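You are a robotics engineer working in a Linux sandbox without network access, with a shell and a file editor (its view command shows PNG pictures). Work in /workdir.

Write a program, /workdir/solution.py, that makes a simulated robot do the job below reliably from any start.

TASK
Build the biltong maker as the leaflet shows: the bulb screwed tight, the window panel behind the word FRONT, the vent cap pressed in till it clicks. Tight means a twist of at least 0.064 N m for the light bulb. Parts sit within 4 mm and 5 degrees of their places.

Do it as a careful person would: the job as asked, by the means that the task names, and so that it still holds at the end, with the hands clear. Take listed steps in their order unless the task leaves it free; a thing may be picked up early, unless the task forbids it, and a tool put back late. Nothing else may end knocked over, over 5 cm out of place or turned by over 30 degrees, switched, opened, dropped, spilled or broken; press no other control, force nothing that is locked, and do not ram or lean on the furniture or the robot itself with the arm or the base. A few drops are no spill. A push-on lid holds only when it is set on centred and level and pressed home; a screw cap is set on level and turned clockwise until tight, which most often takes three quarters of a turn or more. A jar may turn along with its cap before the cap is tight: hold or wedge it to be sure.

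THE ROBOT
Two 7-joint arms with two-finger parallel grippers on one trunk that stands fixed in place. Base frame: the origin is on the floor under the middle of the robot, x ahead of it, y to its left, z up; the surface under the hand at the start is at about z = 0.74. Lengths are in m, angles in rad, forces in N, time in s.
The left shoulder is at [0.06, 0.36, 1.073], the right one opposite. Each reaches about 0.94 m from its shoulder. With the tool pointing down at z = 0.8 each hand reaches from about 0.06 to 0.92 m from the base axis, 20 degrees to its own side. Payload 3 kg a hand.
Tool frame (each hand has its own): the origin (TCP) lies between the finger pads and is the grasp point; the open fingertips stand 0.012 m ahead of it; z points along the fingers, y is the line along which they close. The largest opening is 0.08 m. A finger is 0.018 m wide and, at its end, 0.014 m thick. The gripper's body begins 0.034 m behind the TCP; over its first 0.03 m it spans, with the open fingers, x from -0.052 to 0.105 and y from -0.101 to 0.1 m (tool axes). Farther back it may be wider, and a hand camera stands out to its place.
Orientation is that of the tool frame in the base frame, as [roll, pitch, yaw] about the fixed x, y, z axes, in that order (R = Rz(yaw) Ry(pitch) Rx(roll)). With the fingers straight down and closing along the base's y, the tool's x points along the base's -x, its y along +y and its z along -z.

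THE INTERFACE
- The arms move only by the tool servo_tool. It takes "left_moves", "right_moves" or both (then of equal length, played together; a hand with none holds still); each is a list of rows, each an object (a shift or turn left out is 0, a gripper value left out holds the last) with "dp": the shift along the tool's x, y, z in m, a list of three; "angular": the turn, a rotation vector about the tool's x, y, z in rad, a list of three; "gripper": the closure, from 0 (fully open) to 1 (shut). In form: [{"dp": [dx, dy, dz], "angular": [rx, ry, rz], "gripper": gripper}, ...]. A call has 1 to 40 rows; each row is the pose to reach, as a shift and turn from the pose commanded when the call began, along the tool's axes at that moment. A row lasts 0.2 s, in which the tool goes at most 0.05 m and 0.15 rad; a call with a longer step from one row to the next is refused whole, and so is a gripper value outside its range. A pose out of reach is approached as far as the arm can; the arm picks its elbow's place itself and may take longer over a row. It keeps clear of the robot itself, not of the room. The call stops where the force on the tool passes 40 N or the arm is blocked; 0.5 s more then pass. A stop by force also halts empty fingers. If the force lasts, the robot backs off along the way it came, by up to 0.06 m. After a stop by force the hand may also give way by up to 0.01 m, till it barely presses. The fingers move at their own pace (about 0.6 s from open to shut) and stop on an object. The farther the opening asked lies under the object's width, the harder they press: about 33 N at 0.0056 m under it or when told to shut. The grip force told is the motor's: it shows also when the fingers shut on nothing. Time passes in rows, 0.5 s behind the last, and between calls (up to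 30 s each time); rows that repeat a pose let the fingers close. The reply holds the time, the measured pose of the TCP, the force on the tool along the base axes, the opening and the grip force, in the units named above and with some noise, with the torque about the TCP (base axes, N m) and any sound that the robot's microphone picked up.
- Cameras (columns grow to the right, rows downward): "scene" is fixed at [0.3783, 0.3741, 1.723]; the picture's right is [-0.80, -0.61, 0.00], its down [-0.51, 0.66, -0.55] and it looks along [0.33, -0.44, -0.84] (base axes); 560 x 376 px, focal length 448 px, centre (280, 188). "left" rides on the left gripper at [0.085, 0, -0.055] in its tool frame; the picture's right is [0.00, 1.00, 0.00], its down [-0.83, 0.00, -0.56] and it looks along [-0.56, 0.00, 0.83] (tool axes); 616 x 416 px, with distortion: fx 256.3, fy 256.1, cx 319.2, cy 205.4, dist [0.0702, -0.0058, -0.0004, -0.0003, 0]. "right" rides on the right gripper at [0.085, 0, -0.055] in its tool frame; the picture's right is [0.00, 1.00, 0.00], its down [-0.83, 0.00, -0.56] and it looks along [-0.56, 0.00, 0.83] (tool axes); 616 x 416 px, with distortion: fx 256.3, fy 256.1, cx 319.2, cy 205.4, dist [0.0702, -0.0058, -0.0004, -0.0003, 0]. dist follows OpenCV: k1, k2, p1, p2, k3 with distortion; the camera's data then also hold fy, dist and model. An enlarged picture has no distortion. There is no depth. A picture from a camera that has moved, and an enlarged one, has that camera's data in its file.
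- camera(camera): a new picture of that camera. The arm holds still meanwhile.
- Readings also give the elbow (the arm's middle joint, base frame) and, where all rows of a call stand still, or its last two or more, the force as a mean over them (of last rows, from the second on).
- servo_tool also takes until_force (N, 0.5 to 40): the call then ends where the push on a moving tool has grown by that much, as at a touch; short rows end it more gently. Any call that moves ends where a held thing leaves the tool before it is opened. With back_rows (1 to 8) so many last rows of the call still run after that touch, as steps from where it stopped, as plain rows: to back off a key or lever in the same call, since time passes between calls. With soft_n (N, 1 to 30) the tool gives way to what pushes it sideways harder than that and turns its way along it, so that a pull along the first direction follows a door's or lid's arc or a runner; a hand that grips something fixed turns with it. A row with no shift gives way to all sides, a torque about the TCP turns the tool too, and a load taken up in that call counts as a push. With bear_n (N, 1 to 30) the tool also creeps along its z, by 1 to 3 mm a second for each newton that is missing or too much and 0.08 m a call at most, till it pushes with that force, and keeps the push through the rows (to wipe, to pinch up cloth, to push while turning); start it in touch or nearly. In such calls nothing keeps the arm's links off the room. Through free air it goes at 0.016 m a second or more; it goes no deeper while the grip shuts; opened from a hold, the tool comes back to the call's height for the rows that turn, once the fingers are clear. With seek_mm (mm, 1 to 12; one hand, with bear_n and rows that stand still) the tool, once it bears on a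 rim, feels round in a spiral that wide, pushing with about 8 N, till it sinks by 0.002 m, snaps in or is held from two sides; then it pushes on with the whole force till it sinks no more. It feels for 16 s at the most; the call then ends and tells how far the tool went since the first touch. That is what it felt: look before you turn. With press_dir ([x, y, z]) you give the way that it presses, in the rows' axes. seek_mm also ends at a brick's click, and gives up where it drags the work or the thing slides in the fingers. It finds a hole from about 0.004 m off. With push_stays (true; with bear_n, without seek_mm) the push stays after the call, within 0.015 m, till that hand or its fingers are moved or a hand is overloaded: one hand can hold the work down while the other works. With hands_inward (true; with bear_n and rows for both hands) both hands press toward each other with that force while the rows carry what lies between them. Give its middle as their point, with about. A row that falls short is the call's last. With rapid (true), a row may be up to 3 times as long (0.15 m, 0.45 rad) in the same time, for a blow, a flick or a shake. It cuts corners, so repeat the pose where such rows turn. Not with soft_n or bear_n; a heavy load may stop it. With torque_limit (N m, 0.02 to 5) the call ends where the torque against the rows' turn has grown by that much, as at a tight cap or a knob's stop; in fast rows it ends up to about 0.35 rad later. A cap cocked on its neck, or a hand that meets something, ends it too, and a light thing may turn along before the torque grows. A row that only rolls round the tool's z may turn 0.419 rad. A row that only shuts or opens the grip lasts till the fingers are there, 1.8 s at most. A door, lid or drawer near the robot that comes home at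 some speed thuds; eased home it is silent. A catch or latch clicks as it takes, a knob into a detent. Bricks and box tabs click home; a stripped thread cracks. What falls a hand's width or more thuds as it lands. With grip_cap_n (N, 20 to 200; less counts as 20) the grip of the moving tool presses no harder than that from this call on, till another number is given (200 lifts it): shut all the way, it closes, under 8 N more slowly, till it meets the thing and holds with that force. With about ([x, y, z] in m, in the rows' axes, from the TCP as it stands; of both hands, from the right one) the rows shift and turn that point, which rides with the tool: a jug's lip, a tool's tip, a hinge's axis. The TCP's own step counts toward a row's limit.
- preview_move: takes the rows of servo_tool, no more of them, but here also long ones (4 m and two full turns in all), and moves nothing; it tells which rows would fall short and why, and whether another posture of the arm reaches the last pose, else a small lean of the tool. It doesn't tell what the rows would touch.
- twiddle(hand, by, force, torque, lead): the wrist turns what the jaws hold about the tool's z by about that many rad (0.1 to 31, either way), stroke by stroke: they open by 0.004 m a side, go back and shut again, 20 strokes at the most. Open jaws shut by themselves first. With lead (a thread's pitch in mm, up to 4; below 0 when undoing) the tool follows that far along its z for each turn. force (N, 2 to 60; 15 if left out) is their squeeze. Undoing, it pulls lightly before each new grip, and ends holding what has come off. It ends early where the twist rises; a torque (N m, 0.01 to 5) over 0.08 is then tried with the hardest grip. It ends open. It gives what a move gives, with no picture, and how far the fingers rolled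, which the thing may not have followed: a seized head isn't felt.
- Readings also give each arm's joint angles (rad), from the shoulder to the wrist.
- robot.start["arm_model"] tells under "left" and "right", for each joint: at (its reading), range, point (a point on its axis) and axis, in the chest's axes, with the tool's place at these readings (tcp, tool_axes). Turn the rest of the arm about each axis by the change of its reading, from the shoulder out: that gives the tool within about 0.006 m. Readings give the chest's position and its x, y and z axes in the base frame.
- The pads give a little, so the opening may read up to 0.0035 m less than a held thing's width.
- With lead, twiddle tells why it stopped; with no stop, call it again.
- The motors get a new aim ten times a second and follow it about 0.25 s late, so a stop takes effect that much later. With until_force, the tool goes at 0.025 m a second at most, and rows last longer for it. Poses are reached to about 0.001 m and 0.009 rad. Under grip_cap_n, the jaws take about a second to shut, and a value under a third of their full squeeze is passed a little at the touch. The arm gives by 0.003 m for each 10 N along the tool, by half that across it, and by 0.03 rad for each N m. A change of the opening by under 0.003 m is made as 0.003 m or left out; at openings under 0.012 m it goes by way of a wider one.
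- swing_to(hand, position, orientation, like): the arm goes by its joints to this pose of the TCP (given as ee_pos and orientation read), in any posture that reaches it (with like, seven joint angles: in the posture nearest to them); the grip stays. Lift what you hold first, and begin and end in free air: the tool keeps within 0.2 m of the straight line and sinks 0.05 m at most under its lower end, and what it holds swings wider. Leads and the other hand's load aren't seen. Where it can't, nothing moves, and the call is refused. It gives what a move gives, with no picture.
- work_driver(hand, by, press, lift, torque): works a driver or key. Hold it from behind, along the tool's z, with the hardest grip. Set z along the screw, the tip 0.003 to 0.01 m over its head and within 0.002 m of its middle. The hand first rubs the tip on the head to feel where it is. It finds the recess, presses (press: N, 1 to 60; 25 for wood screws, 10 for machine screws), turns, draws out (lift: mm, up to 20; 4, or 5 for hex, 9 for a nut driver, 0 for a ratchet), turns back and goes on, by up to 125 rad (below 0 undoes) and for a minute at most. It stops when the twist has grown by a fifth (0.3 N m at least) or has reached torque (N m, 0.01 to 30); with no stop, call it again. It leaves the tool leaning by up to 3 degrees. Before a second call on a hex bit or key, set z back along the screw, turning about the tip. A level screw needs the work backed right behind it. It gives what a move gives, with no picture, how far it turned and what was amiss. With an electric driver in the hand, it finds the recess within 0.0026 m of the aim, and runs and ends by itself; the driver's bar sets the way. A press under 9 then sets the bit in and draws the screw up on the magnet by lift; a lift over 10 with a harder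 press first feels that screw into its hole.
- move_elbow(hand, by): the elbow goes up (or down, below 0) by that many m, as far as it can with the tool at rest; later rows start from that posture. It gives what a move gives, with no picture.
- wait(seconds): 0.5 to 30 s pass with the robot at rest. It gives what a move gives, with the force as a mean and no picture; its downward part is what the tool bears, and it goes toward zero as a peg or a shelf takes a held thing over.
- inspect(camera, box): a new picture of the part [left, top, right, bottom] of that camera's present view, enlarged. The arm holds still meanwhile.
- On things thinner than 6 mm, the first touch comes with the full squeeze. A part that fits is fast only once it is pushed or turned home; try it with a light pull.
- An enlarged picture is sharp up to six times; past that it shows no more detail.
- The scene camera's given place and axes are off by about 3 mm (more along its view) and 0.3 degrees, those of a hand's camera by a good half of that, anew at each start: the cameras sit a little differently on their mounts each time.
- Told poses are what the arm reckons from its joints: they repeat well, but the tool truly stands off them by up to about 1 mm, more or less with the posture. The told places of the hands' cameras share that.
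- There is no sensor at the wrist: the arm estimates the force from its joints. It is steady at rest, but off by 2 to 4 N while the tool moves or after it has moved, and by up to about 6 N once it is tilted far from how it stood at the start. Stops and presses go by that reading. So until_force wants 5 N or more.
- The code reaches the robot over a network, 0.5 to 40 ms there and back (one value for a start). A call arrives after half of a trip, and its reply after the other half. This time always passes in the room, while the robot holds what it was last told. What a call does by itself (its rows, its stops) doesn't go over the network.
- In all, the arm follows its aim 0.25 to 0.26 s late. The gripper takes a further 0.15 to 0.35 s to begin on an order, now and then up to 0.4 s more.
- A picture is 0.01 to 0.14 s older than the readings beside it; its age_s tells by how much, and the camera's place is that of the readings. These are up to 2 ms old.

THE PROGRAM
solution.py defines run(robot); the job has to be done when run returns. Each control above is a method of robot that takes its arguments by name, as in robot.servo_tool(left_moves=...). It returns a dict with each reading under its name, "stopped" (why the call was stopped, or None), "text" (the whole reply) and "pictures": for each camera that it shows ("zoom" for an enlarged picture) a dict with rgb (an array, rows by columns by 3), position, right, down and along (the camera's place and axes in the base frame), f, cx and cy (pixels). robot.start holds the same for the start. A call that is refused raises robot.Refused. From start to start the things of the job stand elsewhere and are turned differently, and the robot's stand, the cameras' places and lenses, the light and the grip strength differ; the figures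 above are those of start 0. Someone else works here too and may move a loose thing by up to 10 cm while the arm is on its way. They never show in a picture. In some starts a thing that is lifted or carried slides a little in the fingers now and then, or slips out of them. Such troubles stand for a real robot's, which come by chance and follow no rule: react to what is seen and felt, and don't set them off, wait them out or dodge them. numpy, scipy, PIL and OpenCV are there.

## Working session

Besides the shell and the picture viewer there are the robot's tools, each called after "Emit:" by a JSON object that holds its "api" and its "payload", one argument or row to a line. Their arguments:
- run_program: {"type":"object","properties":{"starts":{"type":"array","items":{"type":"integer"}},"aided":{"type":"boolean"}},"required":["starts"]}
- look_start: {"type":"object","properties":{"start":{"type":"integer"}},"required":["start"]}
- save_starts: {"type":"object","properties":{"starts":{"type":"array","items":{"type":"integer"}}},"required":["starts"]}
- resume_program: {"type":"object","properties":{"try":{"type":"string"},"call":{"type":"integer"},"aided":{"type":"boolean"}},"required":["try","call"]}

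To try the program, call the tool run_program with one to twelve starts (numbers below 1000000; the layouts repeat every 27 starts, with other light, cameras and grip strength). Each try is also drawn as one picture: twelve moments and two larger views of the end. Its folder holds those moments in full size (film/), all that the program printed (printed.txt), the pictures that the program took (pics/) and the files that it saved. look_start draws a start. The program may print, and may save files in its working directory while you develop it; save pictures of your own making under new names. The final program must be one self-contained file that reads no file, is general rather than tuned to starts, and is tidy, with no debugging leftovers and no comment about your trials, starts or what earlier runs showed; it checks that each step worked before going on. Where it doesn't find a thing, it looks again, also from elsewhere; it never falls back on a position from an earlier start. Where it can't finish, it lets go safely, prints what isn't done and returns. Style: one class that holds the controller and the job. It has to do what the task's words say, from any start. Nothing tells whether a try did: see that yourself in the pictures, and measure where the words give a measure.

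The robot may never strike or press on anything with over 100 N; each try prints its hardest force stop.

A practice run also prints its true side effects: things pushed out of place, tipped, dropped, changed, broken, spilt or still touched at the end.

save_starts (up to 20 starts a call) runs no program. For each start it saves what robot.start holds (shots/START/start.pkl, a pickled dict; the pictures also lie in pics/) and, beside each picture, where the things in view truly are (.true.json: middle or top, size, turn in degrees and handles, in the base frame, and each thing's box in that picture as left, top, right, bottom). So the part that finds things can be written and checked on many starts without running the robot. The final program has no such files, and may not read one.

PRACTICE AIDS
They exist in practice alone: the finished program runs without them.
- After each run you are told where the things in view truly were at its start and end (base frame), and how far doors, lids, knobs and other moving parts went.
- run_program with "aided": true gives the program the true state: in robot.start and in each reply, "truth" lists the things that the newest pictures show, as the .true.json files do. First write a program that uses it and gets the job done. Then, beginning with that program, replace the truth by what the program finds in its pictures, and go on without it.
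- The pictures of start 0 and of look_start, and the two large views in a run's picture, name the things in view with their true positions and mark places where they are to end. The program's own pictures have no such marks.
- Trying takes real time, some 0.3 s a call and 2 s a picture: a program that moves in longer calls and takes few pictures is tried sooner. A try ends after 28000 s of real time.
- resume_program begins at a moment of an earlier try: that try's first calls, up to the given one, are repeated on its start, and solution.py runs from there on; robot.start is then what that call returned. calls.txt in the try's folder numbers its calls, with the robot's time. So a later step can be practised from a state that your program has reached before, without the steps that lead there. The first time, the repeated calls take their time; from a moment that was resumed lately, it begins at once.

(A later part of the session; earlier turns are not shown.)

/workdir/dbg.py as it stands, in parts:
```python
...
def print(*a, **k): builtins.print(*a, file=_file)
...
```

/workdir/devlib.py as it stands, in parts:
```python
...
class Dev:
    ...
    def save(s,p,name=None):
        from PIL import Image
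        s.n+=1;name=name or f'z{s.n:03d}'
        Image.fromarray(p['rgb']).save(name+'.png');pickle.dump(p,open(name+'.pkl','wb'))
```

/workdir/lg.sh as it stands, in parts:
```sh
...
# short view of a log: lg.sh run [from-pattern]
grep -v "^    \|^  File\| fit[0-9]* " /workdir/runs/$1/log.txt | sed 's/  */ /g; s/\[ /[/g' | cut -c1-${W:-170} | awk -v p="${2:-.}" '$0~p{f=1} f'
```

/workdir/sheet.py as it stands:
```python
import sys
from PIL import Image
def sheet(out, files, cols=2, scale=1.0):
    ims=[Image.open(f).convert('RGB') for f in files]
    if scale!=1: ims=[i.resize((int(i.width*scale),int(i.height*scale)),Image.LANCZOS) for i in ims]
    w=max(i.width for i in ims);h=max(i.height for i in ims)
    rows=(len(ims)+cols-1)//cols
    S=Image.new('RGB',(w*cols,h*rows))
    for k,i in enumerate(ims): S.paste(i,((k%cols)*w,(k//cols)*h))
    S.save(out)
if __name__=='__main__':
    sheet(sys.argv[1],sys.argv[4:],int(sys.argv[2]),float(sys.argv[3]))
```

Emit:
{"api": "run_program", "payload": {
  "starts": [54,55,56,57,58,59,60,61],
  "aided": true
}}

```text
start 54: the program ran to its end; ended at 986 s after 432 calls; force stops 0; side effects: none; picture: runs/031_start54/film.png
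truly, at the start (base frame, m): back panel middle [0.799, 0.269, 0.866], turned -7.0 degrees; window panel middle [0.787, 0.166, 0.866], turned -7.0 degrees; gauze panel middle [0.794, 0.223, 0.865], turned -7.0 degrees; gauze panel middle [0.782, 0.12, 0.865], turned -7.0 degrees; drip pan middle [0.536, -0.468, 0.749], turned -83.0 degrees; hanging rod middle [0.489, -0.103, 0.76], turned -97.0 degrees; hanging rod middle [0.523, -0.107, 0.76], turned -97.0 degrees; hanging rod middle [0.558, -0.112, 0.76], turned -97.0 degrees; vented lid middle [0.708, -0.428, 0.758], turned -87.0 degrees; light bulb middle [0.594, 0.094, 0.78], turned -79.0 degrees; vent cap middle [0.551, -0.305, 0.752], turned -87.0 degrees; bulb stand middle [0.594, 0.094, 0.752], turned -79.0 degrees; rod rest middle [0.523, -0.107, 0.75], turned -97.0 degrees; grooved base middle [0.695, -0.12, 0.804], turned -90.0 degrees
truly, at the end (base frame, m): back panel middle [0.762, -0.12, 0.869], turned -90.0 degrees; window panel middle [0.628, -0.12, 0.869], turned -90.0 degrees; gauze panel middle [0.695, -0.019, 0.869], turned -180.0 degrees; gauze panel middle [0.696, -0.222, 0.869], turned 0.0 degrees; drip pan middle [0.696, -0.12, 0.867], turned 90.0 degrees; hanging rod middle [0.695, -0.12, 0.971], turned -90.0 degrees; hanging rod middle [0.66, -0.122, 0.971], turned -89.0 degrees; hanging rod middle [0.73, -0.12, 0.971], turned -89.0 degrees; vented lid middle [0.696, -0.121, 0.995], turned -90.0 degrees; light bulb middle [0.695, -0.12, 0.815], turned -78.0 degrees; vent cap middle [0.696, -0.121, 1.015], turned -87.0 degrees
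TROUBLE [287] the rod has not settled in its seat
not seated: [] calls 432 t 986

start 55: the program ran to its end; ended at 719 s after 302 calls; force stops 0; side effects: none; picture: runs/031_start55/film.png
truly, at the start (base frame, m): back panel middle [0.765, 0.362, 0.866], turned -2.0 degrees; window panel middle [0.762, 0.258, 0.866], turned -2.0 degrees; gauze panel middle [0.764, 0.316, 0.865], turned -2.0 degrees; gauze panel middle [0.76, 0.212, 0.865], turned -2.0 degrees; drip pan middle [0.582, -0.277, 0.749], turned -98.0 degrees; hanging rod middle [0.536, 0.043, 0.76], turned -98.0 degrees; hanging rod middle [0.571, 0.039, 0.76], turned -98.0 degrees; hanging rod middle [0.605, 0.034, 0.76], turned -98.0 degrees; vented lid middle [0.779, -0.286, 0.758], turned -91.0 degrees; light bulb middle [0.566, 0.241, 0.78], turned -103.0 degrees; vent cap middle [0.565, -0.12, 0.752], turned -70.0 degrees; bulb stand middle [0.566, 0.241, 0.752], turned -103.0 degrees; panel holder middle [0.763, 0.281, 0.758], turned -92.0 degrees; rod rest middle [0.57, 0.039, 0.75], turned -98.0 degrees
truly, at the end (base frame, m): back panel middle [0.81, 0.028, 0.869], turned -92.0 degrees; window panel middle [0.675, 0.031, 0.869], turned -92.0 degrees; gauze panel middle [0.746, 0.132, 0.869], turned 179.0 degrees; gauze panel middle [0.74, -0.073, 0.87], turned -2.0 degrees; drip pan middle [0.743, 0.031, 0.867], turned -91.0 degrees; hanging rod middle [0.707, 0.03, 0.971], turned -92.0 degrees; hanging rod middle [0.743, 0.027, 0.971], turned -92.0 degrees; hanging rod middle [0.777, 0.027, 0.971], turned 88.0 degrees; vented lid middle [0.743, 0.029, 0.995], turned -91.0 degrees; light bulb middle [0.743, 0.03, 0.815], turned -104.0 degrees;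 vent cap middle [0.743, 0.029, 1.015], turned -69.0 degrees
not seated: [] calls 302 t 719

start 56: the program ran to its end; ended at 824 s after 340 calls; force stops 0; side effects: none; picture: runs/031_start56/film.png
truly, at the start (base frame, m): back panel middle [0.723, 0.276, 0.866], turned -16.0 degrees; window panel middle [0.695, 0.176, 0.866], turned -16.0 degrees; gauze panel middle [0.711, 0.232, 0.865], turned -16.0 degrees; gauze panel middle [0.682, 0.132, 0.865], turned -16.0 degrees; drip pan middle [0.534, -0.435, 0.749], turned -95.0 degrees; hanging rod middle [0.506, -0.106, 0.76], turned -86.0 degrees; hanging rod middle [0.541, -0.104, 0.76], turned -86.0 degrees; hanging rod middle [0.576, -0.101, 0.76], turned -86.0 degrees; vented lid middle [0.718, -0.45, 0.758], turned -100.0 degrees; light bulb middle [0.492, 0.042, 0.78], turned -106.0 degrees; vent cap middle [0.552, -0.275, 0.752], turned -112.0 degrees; panel holder middle [0.701, 0.198, 0.758], turned -106.0 degrees; bulb stand middle [0.492, 0.042, 0.752], turned -106.0 degrees; rod rest middle [0.54, -0.104, 0.75], turned -86.0 degrees; grooved base middle [0.695, -0.12, 0.804], turned -90.0 degrees
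truly, at the end (base frame, m): back panel middle [0.762, -0.119, 0.869], turned -90.0 degrees; window panel middle [0.627, -0.12, 0.869], turned -90.0 degrees; gauze panel middle [0.696, -0.017, 0.87], turned 180.0 degrees; gauze panel middle [0.694, -0.222, 0.87], turned 0.0 degrees; drip pan middle [0.695, -0.118, 0.867], turned 90.0 degrees; hanging rod middle [0.695, -0.119, 0.971], turned -90.0 degrees; hanging rod middle [0.66, -0.118, 0.971], turned -91.0 degrees; hanging rod middle [0.73, -0.121, 0.971], turned -90.0 degrees; vented lid middle [0.696, -0.12, 0.995], turned -90.0 degrees; light bulb middle [0.694, -0.12, 0.815], turned -105.0 degrees; vent cap middle [0.696, -0.12, 1.015], turned -113.0 degrees
not seated: [] calls 340 t 824

start 57: the program ran to its end; ended at 849 s after 362 calls; force stops 0; side effects: none; picture: runs/031_start57/film.png
truly, at the start (base frame, m): back panel middle [0.645, 0.294, 0.866], turned 19.0 degrees; window panel middle [0.678, 0.196, 0.866], turned 19.0 degrees; gauze panel middle [0.66, 0.25, 0.865], turned 19.0 degrees; gauze panel middle [0.693, 0.152, 0.865], turned 19.0 degrees; drip pan middle [0.541, -0.419, 0.749], turned -99.0 degrees; hanging rod middle [0.482, -0.114, 0.76], turned -89.0 degrees; hanging rod middle [0.517, -0.114, 0.76], turned -89.0 degrees; hanging rod middle [0.552, -0.114, 0.76], turned -89.0 degrees; vented lid middle [0.767, -0.49, 0.758], turned -97.0 degrees; light bulb middle [0.48, 0.084, 0.78], turned -93.0 degrees; vent cap middle [0.503, -0.267, 0.752], turned -95.0 degrees; panel holder middle [0.671, 0.217, 0.758], turned -71.0 degrees; bulb stand middle [0.48, 0.084, 0.752], turned -93.0 degrees; rod rest middle [0.517, -0.114, 0.75], turned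 -89.0 degrees; grooved base middle [0.695, -0.12, 0.804], turned -90.0 degrees
truly, at the end (base frame, m): back panel middle [0.762, -0.12, 0.869], turned -90.0 degrees; window panel middle [0.627, -0.12, 0.869], turned -90.0 degrees; gauze panel middle [0.695, -0.017, 0.87], turned -180.0 degrees; gauze panel middle [0.695, -0.222, 0.869], turned 0.0 degrees; drip pan middle [0.695, -0.118, 0.867], turned 90.0 degrees; vented lid middle [0.695, -0.119, 0.995], turned -90.0 degrees; vent cap middle [0.695, -0.119, 1.015], turned -96.0 degrees
TROUBLE [252] the rod has not settled in its seat
not seated: [] calls 362 t 849

start 58: the program ran to its end; ended at 1059 s after 435 calls; force stops 0; side effects: none; picture: runs/031_start58/film.png
truly, at the start (base frame, m): back panel middle [0.615, 0.344, 0.866], turned 15.0 degrees; window panel middle [0.643, 0.243, 0.866], turned 15.0 degrees; gauze panel middle [0.628, 0.299, 0.865], turned 15.0 degrees; gauze panel middle [0.655, 0.199, 0.865], turned 15.0 degrees; drip pan middle [0.518, -0.372, 0.749], turned -84.0 degrees; hanging rod middle [0.48, -0.073, 0.76], turned -94.0 degrees; hanging rod middle [0.514, -0.076, 0.76], turned -94.0 degrees; hanging rod middle [0.59, -0.013, 0.746], turned -89.0 degrees; vented lid middle [0.722, -0.36, 0.758], turned 77.0 degrees; light bulb middle [0.525, 0.092, 0.78], turned -85.0 degrees; vent cap middle [0.493, -0.223, 0.752], turned -84.0 degrees; bulb stand middle [0.525, 0.092, 0.752], turned -85.0 degrees; panel holder middle [0.637, 0.265, 0.758], turned -75.0 degrees
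truly, at the end (base frame, m): back panel middle [0.782, -0.07, 0.869], turned -91.0 degrees; window panel middle [0.647, -0.069, 0.869], turned -91.0 degrees; gauze panel middle [0.716, 0.032, 0.87], turned 179.0 degrees; gauze panel middle [0.713, -0.172, 0.87], turned -1.0 degrees; drip pan middle [0.715, -0.07, 0.867], turned 90.0 degrees; hanging rod middle [0.68, -0.071, 0.971], turned -91.0 degrees; hanging rod middle [0.715, -0.072, 0.971], turned -91.0 degrees; hanging rod middle [0.75, -0.073, 0.971], turned -91.0 degrees; vented lid middle [0.716, -0.07, 0.995], turned 89.0 degrees; light bulb middle [0.714, -0.07, 0.815], turned -85.0 degrees; vent cap middle [0.716, -0.07, 1.015], turned -84.0 degrees
TROUBLE [38] there is no way to get a rod from beside the base
TROUBLE [73] the fingers didn't get round the rod
TROUBLE [327] the rod has not settled in its seat
not seated: [] calls 435 t 1059

start 59: the program ran to its end; ended at 980 s after 412 calls; force stops 0; side effects: none; picture: runs/031_start59/film.png
truly, at the start (base frame, m): back panel middle [0.677, 0.261, 0.866], turned 2.0 degrees; window panel middle [0.68, 0.157, 0.866], turned 2.0 degrees; gauze panel middle [0.678, 0.215, 0.865], turned 2.0 degrees; gauze panel middle [0.681, 0.111, 0.865], turned 2.0 degrees; drip pan middle [0.52, -0.43, 0.749], turned -85.0 degrees; hanging rod middle [0.498, -0.105, 0.76], turned -90.0 degrees; hanging rod middle [0.466, -0.15, 0.746], turned -92.0 degrees; hanging rod middle [0.568, -0.104, 0.76], turned -90.0 degrees; vented lid middle [0.712, -0.406, 0.758], turned -92.0 degrees; light bulb middle [0.493, 0.048, 0.78], turned -98.0 degrees; vent cap middle [0.555, -0.274, 0.752], turned -101.0 degrees; bulb stand middle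 [0.493, 0.048, 0.752], turned -98.0 degrees; panel holder middle [0.679, 0.18, 0.758], turned -88.0 degrees; rod rest middle [0.532, -0.104, 0.75], turned -90.0 degrees; grooved base middle [0.695, -0.12, 0.804], turned -90.0 degrees
truly, at the end (base frame, m): back panel middle [0.762, -0.12, 0.869], turned -90.0 degrees; window panel middle [0.626, -0.119, 0.869], turned -90.0 degrees; gauze panel middle [0.694, -0.016, 0.87], turned 180.0 degrees; gauze panel middle [0.694, -0.222, 0.869], turned 0.0 degrees; drip pan middle [0.693, -0.12, 0.867], turned 89.0 degrees; hanging rod middle [0.498, -0.105, 0.76], turned -90.0 degrees; hanging rod middle [0.466, -0.15, 0.746], turned -92.0 degrees; hanging rod middle [0.729, -0.115, 0.971], turned -90.0 degrees; vented lid middle [0.712, -0.406, 0.758], turned -92.0 degrees; light bulb middle [0.694, -0.12, 0.815], turned -98.0 degrees; vent cap middle [0.555, -0.274, 0.752], turned -101.0 degrees
TROUBLE [248] the rod has not settled in its seat
TROUBLE [302] the rod has not settled in its seat
TROUBLE [338] the rod has not settled in its seat
TROUBLE [371] the rod has not settled in its seat
TROUBLE [410] the rod has not settled in its seat
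FAILED r0
not seated: ['lid', 'rod', 'rod', 'rod', 'cap'] calls 412 t 980

start 60: the program ran to its end; ended at 811 s after 348 calls; force stops 0; side effects: none; picture: runs/031_start60/film.png
truly, at the start (base frame, m): back panel middle [0.795, 0.435, 0.866], turned 16.0 degrees; window panel middle [0.824, 0.335, 0.866], turned 16.0 degrees; gauze panel middle [0.808, 0.39, 0.865], turned 16.0 degrees; gauze panel middle [0.837, 0.29, 0.865], turned 16.0 degrees; drip pan middle [0.694, -0.316, 0.749], turned -106.0 degrees; hanging rod middle [0.597, 0.045, 0.76], turned -91.0 degrees; hanging rod middle [0.632, 0.044, 0.76], turned -91.0 degrees; hanging rod middle [0.667, 0.043, 0.76], turned -91.0 degrees; vented lid middle [0.893, -0.294, 0.758], turned 82.0 degrees; light bulb middle [0.612, 0.261, 0.78], turned -71.0 degrees; vent cap middle [0.649, -0.125, 0.752], turned -94.0 degrees
truly, at the end (base frame, m): back panel middle [0.842, 0.031, 0.869], turned -89.0 degrees; window panel middle [0.707, 0.029, 0.869], turned -89.0 degrees; gauze panel middle [0.774, 0.133, 0.869], turned -179.0 degrees; gauze panel middle [0.777, -0.071, 0.869], turned 1.0 degrees; drip pan middle [0.775, 0.032, 0.867], turned -89.0 degrees; hanging rod middle [0.775, 0.032, 0.971], turned -89.0 degrees; hanging rod middle [0.74, 0.031, 0.971], turned -89.0 degrees; hanging rod middle [0.81, 0.031, 0.971], turned -89.0 degrees; vented lid middle [0.775, 0.031, 0.995], turned 91.0 degrees; light bulb middle [0.774, 0.031, 0.815], turned -70.0 degrees; vent cap middle [0.776, 0.031, 1.015], turned -94.0 degrees
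not seated: [] calls 348 t 811

start 61: the program ran to its end; ended at 885 s after 377 calls; force stops 0; side effects: none; picture: runs/031_start61/film.png
truly, at the start (base frame, m): back panel middle [0.828, 0.324, 0.866], turned -6.0 degrees; window panel middle [0.818, 0.22, 0.866], turned -6.0 degrees; gauze panel middle [0.823, 0.278, 0.865], turned -6.0 degrees; gauze panel middle [0.813, 0.174, 0.865], turned -6.0 degrees; drip pan middle [0.635, -0.381, 0.749], turned -89.0 degrees; hanging rod middle [0.578, -0.03, 0.746], turned -97.0 degrees; hanging rod middle [0.636, -0.073, 0.76], turned -92.0 degrees; hanging rod middle [0.671, -0.075, 0.76], turned -92.0 degrees; vented lid middle [0.842, -0.482, 0.758], turned 0.0 degrees; light bulb middle [0.624, 0.075, 0.78], turned -83.0 degrees; vent cap middle [0.593, -0.23, 0.752], turned -100.0 degrees; bulb stand middle [0.624, 0.075, 0.752], turned -83.0 degrees; panel holder middle [0.82, 0.243, 0.758], turned -96.0 degrees; rod rest middle [0.635, -0.073, 0.75], turned -92.0 degrees
truly, at the end (base frame, m): back panel middle [0.847, -0.071, 0.87], turned -91.0 degrees; window panel middle [0.704, -0.069, 0.87], turned -91.0 degrees; gauze panel middle [0.776, 0.029, 0.869], turned 179.0 degrees; gauze panel middle [0.774, -0.171, 0.869], turned -1.0 degrees; drip pan middle [0.776, -0.071, 0.867], turned -91.0 degrees; hanging rod middle [0.578, -0.03, 0.746], turned -97.0 degrees; hanging rod middle [0.82, -0.339, 0.746], turned 0.0 degrees; hanging rod middle [0.722, -0.66, 0.746], turned 180.0 degrees; vented lid middle [0.842, -0.482, 0.758], turned 0.0 degrees; light bulb middle [0.776, -0.069, 0.815], turned -83.0 degrees; vent cap middle [0.593, -0.23, 0.752], turned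 -100.0 degrees
TROUBLE [261] the gauze has not settled in its seat
TROUBLE [316] the gauze has not settled in its seat
TROUBLE [343] the gauze or its seat is not where it should be
TROUBLE [357] the gauze or its seat is not where it should be
TROUBLE [369] the gauze or its seat is not where it should be
FAILED g1
not seated: ['lid', 'rod', 'rod', 'rod', 'cap', 'gauze'] calls 377 t 885
```

```bash
cd /workdir; cat w/all_out.txt | cut -c1-200; for s in 54 55 56 57 58 59 60 61; do echo "--- $s"; grep -h "CONFIRM\|TROUBLE\|WIDTH\|LOST\|follow_up" runs/031_start$s/log.txt | sed 's/  */ /g; s/\[ /[/g' | cut -c1-150 | grep -v "CONFIRM.*True" ; done
```

```text
 0 [ 0.695 -0.12 ] ok calls 293 swings 14 t 593 cpu 42 {} []
 1 [0.745 0.03 ] ok calls 267 swings 19 t 544 cpu 37 {} []
 2 [ 0.695 -0.12 ] ok calls 298 swings 14 t 605 cpu 59 {} []
 3 [ 0.695 -0.12 ] ok calls 276 swings 14 t 561 cpu 39 {} []
 4 [ 0.719 -0.07 ] ok calls 287 swings 12 t 594 cpu 38 {} []
 5 [ 0.695 -0.12 ] ok calls 275 swings 17 t 560 cpu 46 {} []
 6 [0.769 0.03 ] ok calls 308 swings 22 t 629 cpu 43 {} []
 7 [ 0.775 -0.07 ] ok calls 310 swings 16 t 626 cpu 41 {} []
 8 [ 0.695 -0.02 ] ok calls 259 swings 11 t 524 cpu 34 {} []
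 9 [ 0.781 -0.07 ] ok calls 319 swings 18 t 633 cpu 43 {} []
10 [ 0.767 -0.12 ] ok calls 317 swings 17 t 620 cpu 46 {} []
11 [0.765 0.03 ] ok calls 293 swings 19 t 603 cpu 40 {} []
12 [ 0.745 -0.02 ] ok calls 288 swings 14 t 606 cpu 36 {} []
13 [ 0.745 -0.07 ] ok calls 292 swings 10 t 597 cpu 37 {} []
14 [ 0.719 -0.02 ] ok calls 273 swings 17 t 541 cpu 35 {} []
15 [ 0.767 -0.12 ] ok calls 334 swings 15 t 683 cpu 44 {} []
16 [ 0.745 -0.02 ] ok calls 281 swings 10 t 587 cpu 38 {} []
17 [0.695 0.03 ] ok calls 269 swings 9 t 555 cpu 44 {} []
18 [ 0.745 -0.07 ] ok calls 287 swings 5 t 600 cpu 40 {} []
19 [ 0.695 -0.02 ] ok calls 262 swings 14 t 535 cpu 37 {} []
20 [ 0.695 -0.02 ] ok calls 280 swings 18 t 566 cpu 52 {} []
21 [ 0.745 -0.02 ] ok calls 299 swings 33 t 616 cpu 43 {} []
22 [0.695 0.03 ] ok calls 282 swings 17 t 585 cpu 46 {} []
23 [ 0.745 -0.02 ] ok calls 281 swings 13 t 579 cpu 39 {} []
24 [ 0.695 -0.12 ] ok calls 278 swings 18 t 562 cpu 36 {} []
25 [ 0.745 -0.02 ] ok calls 270 swings 7 t 573 cpu 40 {} []
26 [ 0.745 -0.12 ] ok calls 310 swings 26 t 622 cpu 42 {} []
--- 54
CONFIRM rod False [-1.1 -4.3 -2.8]mm [-0. -0.08 -0.27]deg q 0.74
CONFIRM rod False [0.3 -5.4 -1.3]mm [0.35 -0.04 -0. ]deg q 0.65
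TROUBLE [287] the rod has not settled in its seat
CONFIRM rod False [-0.6 2.9 -2.7]mm [0.62 -0.1 0.38]deg q 0.60
CONFIRM lid False [1.4 -2.4 -3.7]mm [-0.13 -0.11 -0.02]deg q 0.43
--- 55
--- 56
CONFIRM cap False [3.1 -1.5 -2.6]mm [-0.53 0.87 0.11]deg q 0.37
--- 57
CONFIRM rod False [-0.2 4.5 0.6]mm [0.04 -0.24 0.22]deg q 0.69
CONFIRM rod False [0.6 5.2 0.1]mm [0.12 -0.23 -0.23]deg q 0.69
TROUBLE [252] the rod has not settled in its seat
 follow_up True lid [0.7706 -0.5886 0.74 ] ypr [-7.05 -0. -0.01] q 0.55 moved [16.3 -100.7 0.4]mm [-0.02 0. 0.18]deg
--- 58
TROUBLE [38] there is no way to get a rod from beside the base
 follow_up True holder [0.6366 0.2648 0.74 ] ypr [15.48 -0. 0.01] q 0.56 moved [0.4 0.4 -0.5]mm [-0. -0. 0.07]deg
 follow_up True rod [0.5903 -0.0135 0.7456] ypr [0.71 -0. 0. ] q 0.36 moved [-7.8 -1.1 -0.4]mm [0. -0. 0.31]deg
 follow_up True gauze [0.6574 0.1896 0.7475] ypr [15.27 0.17 -1.91] q 0.52 moved [-1. -0.1 0.1]mm [-0.12 0.16 -0.12]deg
 follow_up True window [0.6427 0.2394 0.747 ] ypr [15.37 0.51 -1.7 ] q 0.59 moved [-1.6 0.3 -0.6]mm [0.09 0.5 -0.07]deg
 follow_up True gauze [0.6298 0.2916 0.7475] ypr [15.73 0.08 -1.32] q 0.54 moved [-0.3 0.8 -0.1]mm [0.27 0.08 0.19]deg
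 follow_up True back [0.6144 0.3397 0.747 ] ypr [15.7 0.67 -1.63] q 0.49 moved [-1.7 0.2 -0.4]mm [0.09 0.6 0.1 ]deg
TROUBLE [73] the fingers didn't get round the rod
 follow_up True holder [0.6366 0.2647 0.7402] ypr [15.46 -0. 0.01] q 0.56 moved [-0.1 -0.1 0.1]mm [0. 0. -0.02]deg
 follow_up True gauze [0.6567 0.1893 0.7476] ypr [15.2 0.3 -1.79] q 0.52 moved [-0.7 0. -0.1]mm [0.12 0.14 -0.04]deg
 follow_up True window [0.6423 0.2391 0.7477] ypr [15.37 0.62 -1.69] q 0.59 moved [-0.4 -0.1 0.6]mm [0.02 0.11 0.02]deg
 follow_up True gauze [0.6337 0.2926 0.7469] ypr [15.72 -0.95 -1.35] q 0.54 moved [4. 0.1 -0.7]mm [-0.03 -1.04 -0.02]deg
 follow_up True back [0.6143 0.3395 0.7476] ypr [15.69 0.6 -1.61] q 0.49 moved [-0. -0. 0.4]mm [0.02 -0.08 0.01]deg
 follow_up True rod [0.5151 -0.0769 0.7599] ypr [-4.27 0. 0. ] q 0.26 moved [-71.9 -63.2 14.3]mm [-0. -0. -4.25]deg
CONFIRM rod False [0.2 6.1 0.3]mm [0.23 -0.23 0.12]deg q 0.68
CONFIRM rod False [0.5 6.8 0.4]mm [0.22 -0.22 0.38]deg q 0.72
TROUBLE [327] the rod has not settled in its seat
 follow_up True holder [0.6365 0.2645 0.7404] ypr [15.45 -0. 0. ] q 0.56 moved [-0.1 -0.1 0.2]mm [-0.01 -0. -0.01]deg
CONFIRM lid False [1.6 -2.7 -2.7]mm [0.17 -0.1 -0.01]deg q 0.36
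--- 59
CONFIRM rod False [5.2 3.8 -3. ]mm [0.11 -0.14 -0.19]deg q 0.61
CONFIRM rod False [1.8 3.1 -2.1]mm [0.1 -0.1 -0.01]deg q 0.66
TROUBLE [248] the rod has not settled in its seat
 follow_up True holder [0.6798 0.1816 0.7398] ypr [1.51 -0. 0.01] q 0.52 moved [0.5 0.8 0.2]mm [-0.01 0. -0.03]deg
CONFIRM rod False [5.5 5.5 -1.4]mm [0.25 -0.07 -0.32]deg q 0.54
CONFIRM rod False [2.1 6. -0.5]mm [0.21 -0.06 0.3 ]deg q 0.65
TROUBLE [302] the rod has not settled in its seat
CONFIRM rod False [1.7 6.1 -0.4]mm [0.21 -0.24 0.22]deg q 0.59
CONFIRM rod False [1.4 5.6 -0.1]mm [0.16 -0.24 0.28]deg q 0.65
TROUBLE [338] the rod has not settled in its seat
CONFIRM rod False [1.7 6. -0. ]mm [0.25 0.21 0.13]deg q 0.62
CONFIRM rod False [1.3 6.4 0.2]mm [0.18 0.21 0.13]deg q 0.69
TROUBLE [371] the rod has not settled in its seat
CONFIRM rod False [2.1 4.9 -0.3]mm [0.11 -0.27 0.02]deg q 0.49
CONFIRM rod False [1. 5.5 0.2]mm [0.1 -0.24 0.18]deg q 0.65
TROUBLE [410] the rod has not settled in its seat
--- 60
--- 61
CONFIRM back False [-2.9 3.3 -3. ]mm [-0.05 -1.18 -1.56]deg q 0.52
CONFIRM gauze False [-0.9 0.4 -0.3]mm [-1.76 -0.19 0. ]deg q 0.51
CONFIRM gauze False [-1.6 -1. -0.7]mm [-1.79 0.06 0.03]deg q 0.51
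TROUBLE [261] the gauze has not settled in its seat
 follow_up True gauze [0.7781 0.0394 0.7513] ypr [179.41 0.15 -1.7 ] q 0.51 moved [0.6 0.9 0. ]mm [0.05 -0.08 0.1 ]deg
CONFIRM gauze False [0. 0.4 -4. ]mm [0.09 -0.28 -0.21]deg q 0.54
CONFIRM gauze False [-0.3 1.4 -3.8]mm [0.12 -0.26 -0.19]deg q 0.57
TROUBLE [316] the gauze has not settled in its seat
 follow_up True rod [0.7185 -0.6573 0.7459] ypr [89.71 0. 0. ] q 0.53 moved [2.7 1.5 -0.1]mm [0. 0. -0.29]deg
 follow_up True gauze [0.7758 0.0406 0.7511] ypr [179.34 -0.27 -0.67] q 0.57 moved [0.8 -2.6 -0.2]mm [-0.82 -0.18 0.09]deg
TROUBLE [343] the gauze or its seat is not where it should be
TROUBLE [357] the gauze or its seat is not where it should be
TROUBLE [369] the gauze or its seat is not where it should be
```

```bash
cd /workdir && sed 's/  */ /g; s/\[ /[/g' runs/031_start59/log.txt | awk '/==== g0/{f=1} f' | grep -v "^ File\|^ self\.\|^ raise\|^ \^" | head -90 | cut -c1-190; cat runs/031_start59/truth.txt | grep -i "gauze\|rod\|base" | awk -F'[][]' '$2>190 && $2<310'
```

```text
==== g0
PLAN gauze cost 0.07 left [18, 6, 214, 0, 0, 0] spin 0 cpu 0.3
 [184] t=497 go left [0.7 0.22 1.03 1.57 -1.66 0. ] elbow y 0.33 sw -2 cpu 0.1
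 [185] fit22 gauze [0.6795 0.2065 0.7477] ypr [1.57 -0.01 -1.75] q 0.49 moved [-0.1 -0.3 0.3]mm [-0.08 -0. -0.01]deg
 [192] t=513 go right [0.52 -0.45 1.2 0. 0. -0. ] elbow y -0.41 sw 10 cpu 0.1
 [194] t=523 go left [0.68 0.05 1.01 -180.19 5.01 -0.03] elbow y 0.31 sw -13 cpu 0.1
 [199] t=532 go right [0.69 -0.18 1.17 90. 0. 32. ] elbow y -0.31 sw -8 cpu 0.1
 [201] t=536 go right [0.51 -0.11 1.02 5. 0. 41. ] elbow y -0.27 sw -15 cpu 0.1
 [202] fit23 gauze [0.6981 0.0298 0.7982] ypr [-179.72 0.57 5.54] q 0.32 moved [-2.6 1.7 0.5]mm [0.4 0.26 0.32]deg
 [202] fit23 base [0.6928 -0.1224 0.7404] ypr [-0.54 -0.02 -0.01] q 0.39 moved [-0.7 -1.7 0.7]mm [-0. 0. -0.35]deg
 [202] fit23 window [0.625 -0.1217 0.7524] ypr [-90.54 -0.01 -0.16] q 0.44 moved [1.2 -0.7 0.7]mm [0.08 -0. -0.35]deg
 [202] fit23 back [0.7605 -0.123 0.7525] ypr [-90.54 -0.01 -0.23] q 0.60 moved [2.1 -0.7 0.7]mm [-0.22 -0. -0.35]deg
 [202] fit24 gauze [0.6983 0.0301 0.799 ] ypr [-179.61 0.65 5.51] q 0.33 moved [-0.4 0.5 0.7]mm [0.13 0. 0.06]deg
 [202] fit24 base [0.6925 -0.1223 0.7413] ypr [-0.71 -0.02 -0. ] q 0.35 moved [-0.2 0. 0.8]mm [0.01 0.01 -0.17]deg
 [202] fit24 window [0.6248 -0.1215 0.7533] ypr [-90.71 -0. -0.29] q 0.36 moved [-0.2 -0.2 0.8]mm [-0.12 0.01 -0.17]deg
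 [202] fit24 back [0.7603 -0.1232 0.7533] ypr [-90.71 -0. -0.13] q 0.58 moved [0.2 -0.2 0.8]mm [0.1 0.01 -0.17]deg
 [204] servo_tool left: STOP=stopped in row 39 (left hand): the force on the tool changed by as much as F=[1.2, 0.2, -0.4] w=0.02 []
 [204] insert -> False [0.8 -0.7 24.3]mm [0.05 -0.13 0.03]deg
 [207] t=555 go right [0.69 -0.18 1.17 90. 0. 32. ] elbow y -0.30 sw -10 cpu 0.1
 [209] t=560 go right [0.51 -0.11 1.02 5. 0. 41. ] elbow y -0.28 sw -14 cpu 0.1
 [210] fit25 gauze [0.6948 0.0332 0.7971] ypr [-179.94 0.41 4.79] q 0.40 moved [-0.4 -0.5 0.5]mm [-0.2 0.1 -0.1]deg
 [210] fit25 base [0.6933 -0.1188 0.7417] ypr [-0.18 -0.02 -0.01] q 0.40 moved [0.7 3.5 0.5]mm [-0. 0. 0.53]deg
 [210] fit25 window [0.6255 -0.1186 0.7537] ypr [-90.18 -0.01 -0.2 ] q 0.34 moved [-2.9 0.7 0.5]mm [0.09 -0. 0.53]deg
 [210] fit25 back [0.761 -0.119 0.7538] ypr [-90.18 -0.01 0.18] q 0.59 moved [-4.2 0.7 0.5]mm [0.31 -0. 0.53]deg
 [213] insert -> True [-1.4 -1. -0.7]mm [-0.04 0.31 0.09]deg
 [217] fit26 gauze [0.6946 -0.0107 0.752 ] ypr [179.61 -0.07 -0.31] q 0.53 moved [0.4 -1.5 -1. ]mm [-0.28 -0.39 -0.3 ]deg
 [217] fit26 base [0.6934 -0.1201 0.7426] ypr [-0.19 -0.01 -0. ] q 0.36 moved [0.1 -1.3 0.8]mm [0. 0.01 -0.01]deg
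 [217] fit26 window [0.6256 -0.1198 0.7546] ypr [-90.19 -0. -0.64] q 0.48 moved [1.3 0.1 0.8]mm [-0.44 0. -0.01]deg
 [217] fit26 back [0.7611 -0.1203 0.7546] ypr [-90.19 -0. -0.1 ] q 0.58 moved [1.3 0.1 0.8]mm [-0.27 0. -0.01]deg
CONFIRM gauze True [-0.9 -1.6 -2.5]mm [-0.31 -0.07 -0.19]deg q 0.53
==== s11 call 217 t=579
==== g1
PLAN rod cost 0.24 right [0, 0, 8, 90, 0, 0] spin 0 cpu 2.6
 [218] t=588 go left [0.52 0.33 1.22 0. 0. -0. ] elbow y 0.38 sw -3 cpu 0.1
 [222] t=596 go right [0.48 0.2 0.82 90. 0. -0. ] elbow y -0.18 sw 17 cpu 0.2
 [225] fit27 rod [0.48 0.1998 0.746 ] ypr [0.14 0. 0. ] q 0.71 moved [-0. -0.2 0. ]mm [0. 0. 0.14]deg
 [232] t=615 go right [0.73 -0.12 1.03 89.81 -0.01 -0. ] elbow y -0.27 sw -3 cpu 0.5
 [236] t=622 go left [0.56 0.05 1.13 -45. 0. 41. ] elbow y 0.34 sw 0 cpu 0.1
 [237] fit28 rod [0.728 -0.1199 1.0238] ypr [-0.3 0.12 -0.03] q 0.43 moved [-0.5 1. 0.6]mm [-0.03 0.03 -0.17]deg
 [237] fit28 base [0.6922 -0.1197 0.7422] ypr [-0.17 -0.01 -0. ] q 0.38 moved [-1.2 0.4 -0.4]mm [0. -0. 0.02]deg
 [237] fit28 gauze [0.6919 -0.2275 0.7542] ypr [-0.17 -0.01 -0.72] q 0.23 moved [-1.1 0.4 -0.4]mm [-0.49 -0. 0.02]deg
 [237] fit28 gauze [0.6925 -0.012 0.7542] ypr [179.83 0.01 0.21] q 0.49 moved [1.2 -0.4 -0.4]mm [0.12 0. 0.02]deg
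 [237] fit29 rod [0.7275 -0.1191 1.0232] ypr [-0.02 0.16 0.16] q 0.50 moved [-0.3 0.8 0.9]mm [-0.06 0.02 -0.11]deg
 [237] fit29 base [0.6916 -0.1193 0.7418] ypr [-0.14 -0.01 -0. ] q 0.35 moved [-0.6 0.4 -0.4]mm [0. -0. 0.03]deg
 [237] fit29 gauze [0.6913 -0.227 0.7538] ypr [-0.14 -0.01 -1.15] q 0.23 moved [-0.6 0.4 -0.4]mm [-0.43 -0. 0.03]deg
 [237] fit29 gauze [0.6918 -0.0115 0.7538] ypr [179.86 0.01 0.29] q 0.48 moved [0.7 -0.4 -0.4]mm [0.08 0. 0.03]deg
 [239] insert -> True [1. 0.6 -1. ]mm [0.33 -0.13 -0.34]deg
 [243] fit30 rod [0.7297 -0.1158 0.9699] ypr [-0.1 -0.15 0.11] q 0.61 moved [2.1 0.1 -1.9]mm [-0.22 -0.01 0.38]deg
 [243] fit30 base [0.6896 -0.1196 0.7419] ypr [0.09 -0.01 -0. ] q 0.35 moved [-2. -0.3 0.1]mm [0. -0. 0.23]deg
 [243] fit30 gauze [0.6897 -0.2274 0.7539] ypr [0.09 -0.01 -1.49] q 0.28 moved [-1.6 -0.4 0.1]mm [-0.34 -0.01 0.23]deg
 [243] fit30 gauze [0.6894 -0.0119 0.7539] ypr [-179.91 0.01 0.46] q 0.41 moved [2.4 0.4 0.1]mm [0.17 0. 0.23]deg
CONFIRM rod False [5.2 3.8 -3. ]mm [0.11 -0.14 -0.19]deg q 0.61
 [244] t=639 go right [0.62 -0.18 1.19 30. 0. 5. ] elbow y -0.33 sw -0 cpu 0.1
 [246] t=642 go right [0.52 -0.45 1.2 0. 0. -0. ] elbow y -0.40 sw 7 cpu 0.1
 [247] t=645 go left [0.62 -0.05 1.19 -30. 0. 5. ] elbow y 0.25 sw -3 cpu 0.1
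 [248] fit31 rod [0.729 -0.1167 0.9708] ypr [-0.06 -0.12 0.1 ] q 0.66 moved [-0.7 -0.9 1. ]mm [-0.01 0.03 0.04]deg
 [248] fit31 base [0.6923 -0.1197 0.7419] ypr [-0.04 -0.02 -0. ] q 0.42 moved [2.7 -0.1 0. ]mm [-0. -0. -0.13]deg
 [248] fit31 gauze [0.6922 -0.2275 0.7539] ypr [-0.04 -0.02 -0.08] q 0.38 moved [2.5 -0.1 0. ]mm [1.41 -0. -0.13]deg
 [248] fit31 gauze [0.6924 -0.012 0.7539] ypr [179.96 0.02 0.36] q 0.39 moved [-3. 0.1 0. ]mm [-0.1 0. -0.13]deg
CONFIRM rod False [1.8 3.1 -2.1]mm [0.1 -0.1 -0.01]deg q 0.66
TROUBLE [248] the rod has not settled in its seat
 ~~~~~~~~~~~~^^^^^^^^^^^^^^^^^^^^^^^^^^^^^^^^^^^^^^^^

 [249] t=648 go left [0.6 0.27 1.23 0. 0. -8. ] elbow y 0.34 sw 0 cpu 0.1
 [251] t=650 go right [0.6 -0.4 1.23 0. 0. -8. ] elbow y -0.36 sw -1 cpu 0.0
 [253] t=652 go right [0.62 -0.1 1.23 0. 0. -8. ] elbow y -0.28 sw -3 cpu 0.1
 [255] t=656 go right [0.68 -0.12 1.07 0. 0. -19. ] elbow y -0.26 sw -7 cpu 0.1
 [257] t=660 go right [0.52 -0.45 1.2 0. 0. -0. ] elbow y -0.40 sw 8 cpu 0.1
 [258] t=663 go left [0.56 -0.12 0.96 0. 0. 32. ] elbow y 0.22 sw -2 cpu 0.1
 follow_up True holder [0.6798 0.1816 0.7398] ypr [1.51 -0. 0.01] q 0.52 moved [0.5 0.8 0.2]mm [-0.01 0. -0.03]deg
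PLAN rod cost 0.53 right [-1, 0, 8, 90, -10, 0] spin 0 cpu 2.2
 [261] t=678 go left [0.52 0.33 1.22 0. 0. -0. ] elbow y 0.37 sw -1 cpu 0.2
 [262] t=682 go right [0.72 -0.12 1.05 89.93 -10.12 0.1 ] elbow y -0.28 sw -4 cpu 0.1
 [263] fit32 rod [0.7292 -0.1176 0.9709] ypr [-0.09 -0.12 0.1 ] q 0.65 moved [0.2 -0.9 0. ]mm [-0. -0. -0.03]deg
 [269] t=693 go right [0.73 -0.12 1.03 89.96 -0.02 -0. ] elbow y -0.27 sw -4 cpu 0.0
 [272] t=698 go left [0.56 0.05 1.13 -45. 0. 41. ] elbow y 0.34 sw -0 cpu 0.1
 [273] fit33 rod [0.7277 -0.1195 1.0234] ypr [-0.12 10.04 -0.42] q 0.49 moved [-0.4 0.4 0.7]mm [-0.03 0.01 0.07]deg
 [273] fit33 base [0.6917 -0.1199 0.7416] ypr [-0.2 -0.02 -0. ] q 0.39 moved [-0.6 -0.2 -0.3]mm [0. -0. -0.16]deg
 [273] fit33 gauze [0.6914 -0.2276 0.7536] ypr [-0.2 -0.02 -1.3 ] q 0.21 moved [-0.9 -0.2 -0.3]mm [-1.22 -0. -0.16]deg
 [273] fit33 gauze [0.6921 -0.0121 0.7536] ypr [179.8 0.02 0.08] q 0.51 moved [0.3 0.2 -0.3]mm [-0.28 0. -0.16]deg
 [275] servo_tool right: STOP=stopped in row 28 (right hand): the force on the tool changed by as much as F=[2.3, -0.2, -0.7] w=0.0105 []
 [275] insert -> False [-0.6 0.1 6.8]mm [-0.12 0.24 -0.04]deg
 [278] t=711 go left [0.55 0.05 1.13 -45. 0. 41. ] elbow y 0.35 sw -0 cpu 0.0
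 [279] fit34 rod [0.7268 -0.1201 1.0223] ypr [-0.06 9.8 -1.09] q 0.49 moved [0.3 -0.6 -0.8]mm [-1.25 -0.01 0.02]deg
 [279] fit34 base [0.691 -0.1205 0.7414] ypr [-0.2 -0.02 0. ] q 0.47 moved [-0.7 -0.6 -0.3]mm [0. -0. 0.]deg
 [279] fit34 gauze [0.6906 -0.2282 0.7534] ypr [-0.2 -0.02 -1.79] q 0.24 moved [-0.7 -0.6 -0.3]mm [-0.49 -0. 0. ]deg
 [279] fit34 gauze [0.6914 -0.0127 0.7534] ypr [179.8 0.02 1.36] q 0.32 moved [0.8 0.6 -0.3]mm [1.28 0. 0. ]deg
 [281] servo_tool right: STOP=stopped in row 29 (right hand): the force on the tool changed by as much as F=[0.0, -0.8, 1.5] w=0.0108 []
 [281] insert -> False [0.8 0.2 3.5]mm [-0.57 -0.41 -0.3 ]deg
 [284] t=724 go left [0.55 0.05 1.13 -45. 0. 41. ] elbow y 0.35 sw -0 cpu 0.0
[198] gauze panel [0.696, 0.036, 0.916] yaw 180.0 tilt 6
[206] gauze panel [0.694, 0.037, 0.914] yaw 180.0 tilt 5
[216] gauze panel [0.695, -0.018, 0.869] yaw 180.0 tilt 0
[234] hanging rod [0.728, -0.119, 1.023] yaw -90.0 tilt 9
[242] hanging rod [0.729, -0.116, 0.971] yaw -90.0 tilt 9
[271] hanging rod [0.728, -0.118, 1.023] yaw -90.0 tilt 20
[277] gauze panel [0.695, -0.016, 0.87] yaw 180.0 tilt 1
[277] hanging rod [0.727, -0.118, 1.023] yaw -90.0 tilt 22
[283] gauze panel [0.695, -0.014, 0.87] yaw 180.0 tilt 2
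[283] hanging rod [0.726, -0.118, 1.023] yaw -90.0 tilt 24
[296] hanging rod [0.729, -0.114, 0.971] yaw -90.0 tilt 27
```

```bash
cd /workdir && cat viz.py sheet.py | head -40; python3 - <<'E'
from PIL import Image
ims=[Image.open(f'/workdir/runs/031_start59/fits/{n:03d}.jpg') for n in (24,25,30)]
print([i.size for i in ims])
W=max(i.size[0] for i in ims);H=sum(i.size[1] for i in ims)
o=Image.new('RGB',(W,H));y=0
for i in ims:o.paste(i,(0,y));y+=i.size[1]
o.save('/workdir/w/a.png')
E
```

```text
import numpy as np,cv2,pickle
import lib as L
def rgb(view): return np.clip(np.exp(view.colour)-8,0,255).astype('u1')
def overlay(view,items,others=(),scale=2,img=None):
    im=cv2.resize(rgb(view) if img is None else img,None,fx=scale,fy=scale,interpolation=cv2.INTER_CUBIC)
    eye=view.camera[:3,3]
    for k,it in enumerate(items):
        lines=L.apply(it.pose,L.lines_of(it,eye))
        if not len(lines): continue
        hid=L.hidden(eye,lines.mean(1),[*items,*others,*view.hands])
        hid|=L.apply(L.inverse(view.camera),lines.mean(1))[:,2]<0.03
        a=lines[:,0]*.75+lines[:,1]*.25;b=lines[:,0]*.25+lines[:,1]*.75
        for p,q in zip(L.project(view,a)[~hid],L.project(view,b)[~hid]):
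            f=lambda x:tuple(np.clip(np.round(((x+.5)*scale-.5)*16),-1e6,1e6).astype(int).tolist())
            cv2.line(im,f(p),f(q),[(255,0,0),(0,255,0),(255,0,255),(255,255,0),(0,255,255)][k%5],1,cv2.LINE_AA,4)
    return im
def sheet(out,ims,cols=2):
    h=max(i.shape[0] for i in ims);w=max(i.shape[1] for i in ims)
    S=np.zeros((h*((len(ims)+cols-1)//cols),w*cols,3),'u1')
    for k,i in enumerate(ims): S[(k//cols)*h:(k//cols)*h+i.shape[0],(k%cols)*w:(k%cols)*w+i.shape[1]]=i
    cv2.imwrite(out,S[...,::-1])
def view_of(p,hand,T=None):
    cam=np.eye(4);cam[:3]=np.array([p[k] for k in("right","down","along","position")]).T
    if T is None: T=cam@L.inverse(L.CAMERA)
    from types import SimpleNamespace as N
    return L.make_view(p,hand,T,[L.obstacle(T,*L.hand_boxes(0.08))])
def show(it):
    v=L.untwist(it.pose);e=L.Rotation.from_matrix(it.pose[:3,:3]).as_euler('ZYX',degrees=True)
    return f"{it.kind} {np.round(v[:3],4)} ypr {np.round(e,2)} q {getattr(it,'quality',0):.2f}"
def residuals(views,item,others=(),reach=0.003):
    "per straight model edge: the shift (mm, item frame) that the pictures ask for"
    from collections import defaultdict
    G=defaultdict(list)
    for v in views:
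        t=L.trace(v,item,others,reach)
        if t is None: continue
        P=L.apply(L.inverse(item.pose),t.points);g=t.gradients@item.pose[:3,:3]
        pcs=item.shape.pieces;mid=pcs.mean(1)
        for p,gg,o,s in zip(P,g,t.offsets,t.strength):
            if not len(mid): continue
[(1848, 417), (1848, 417), (1232, 417)]
```

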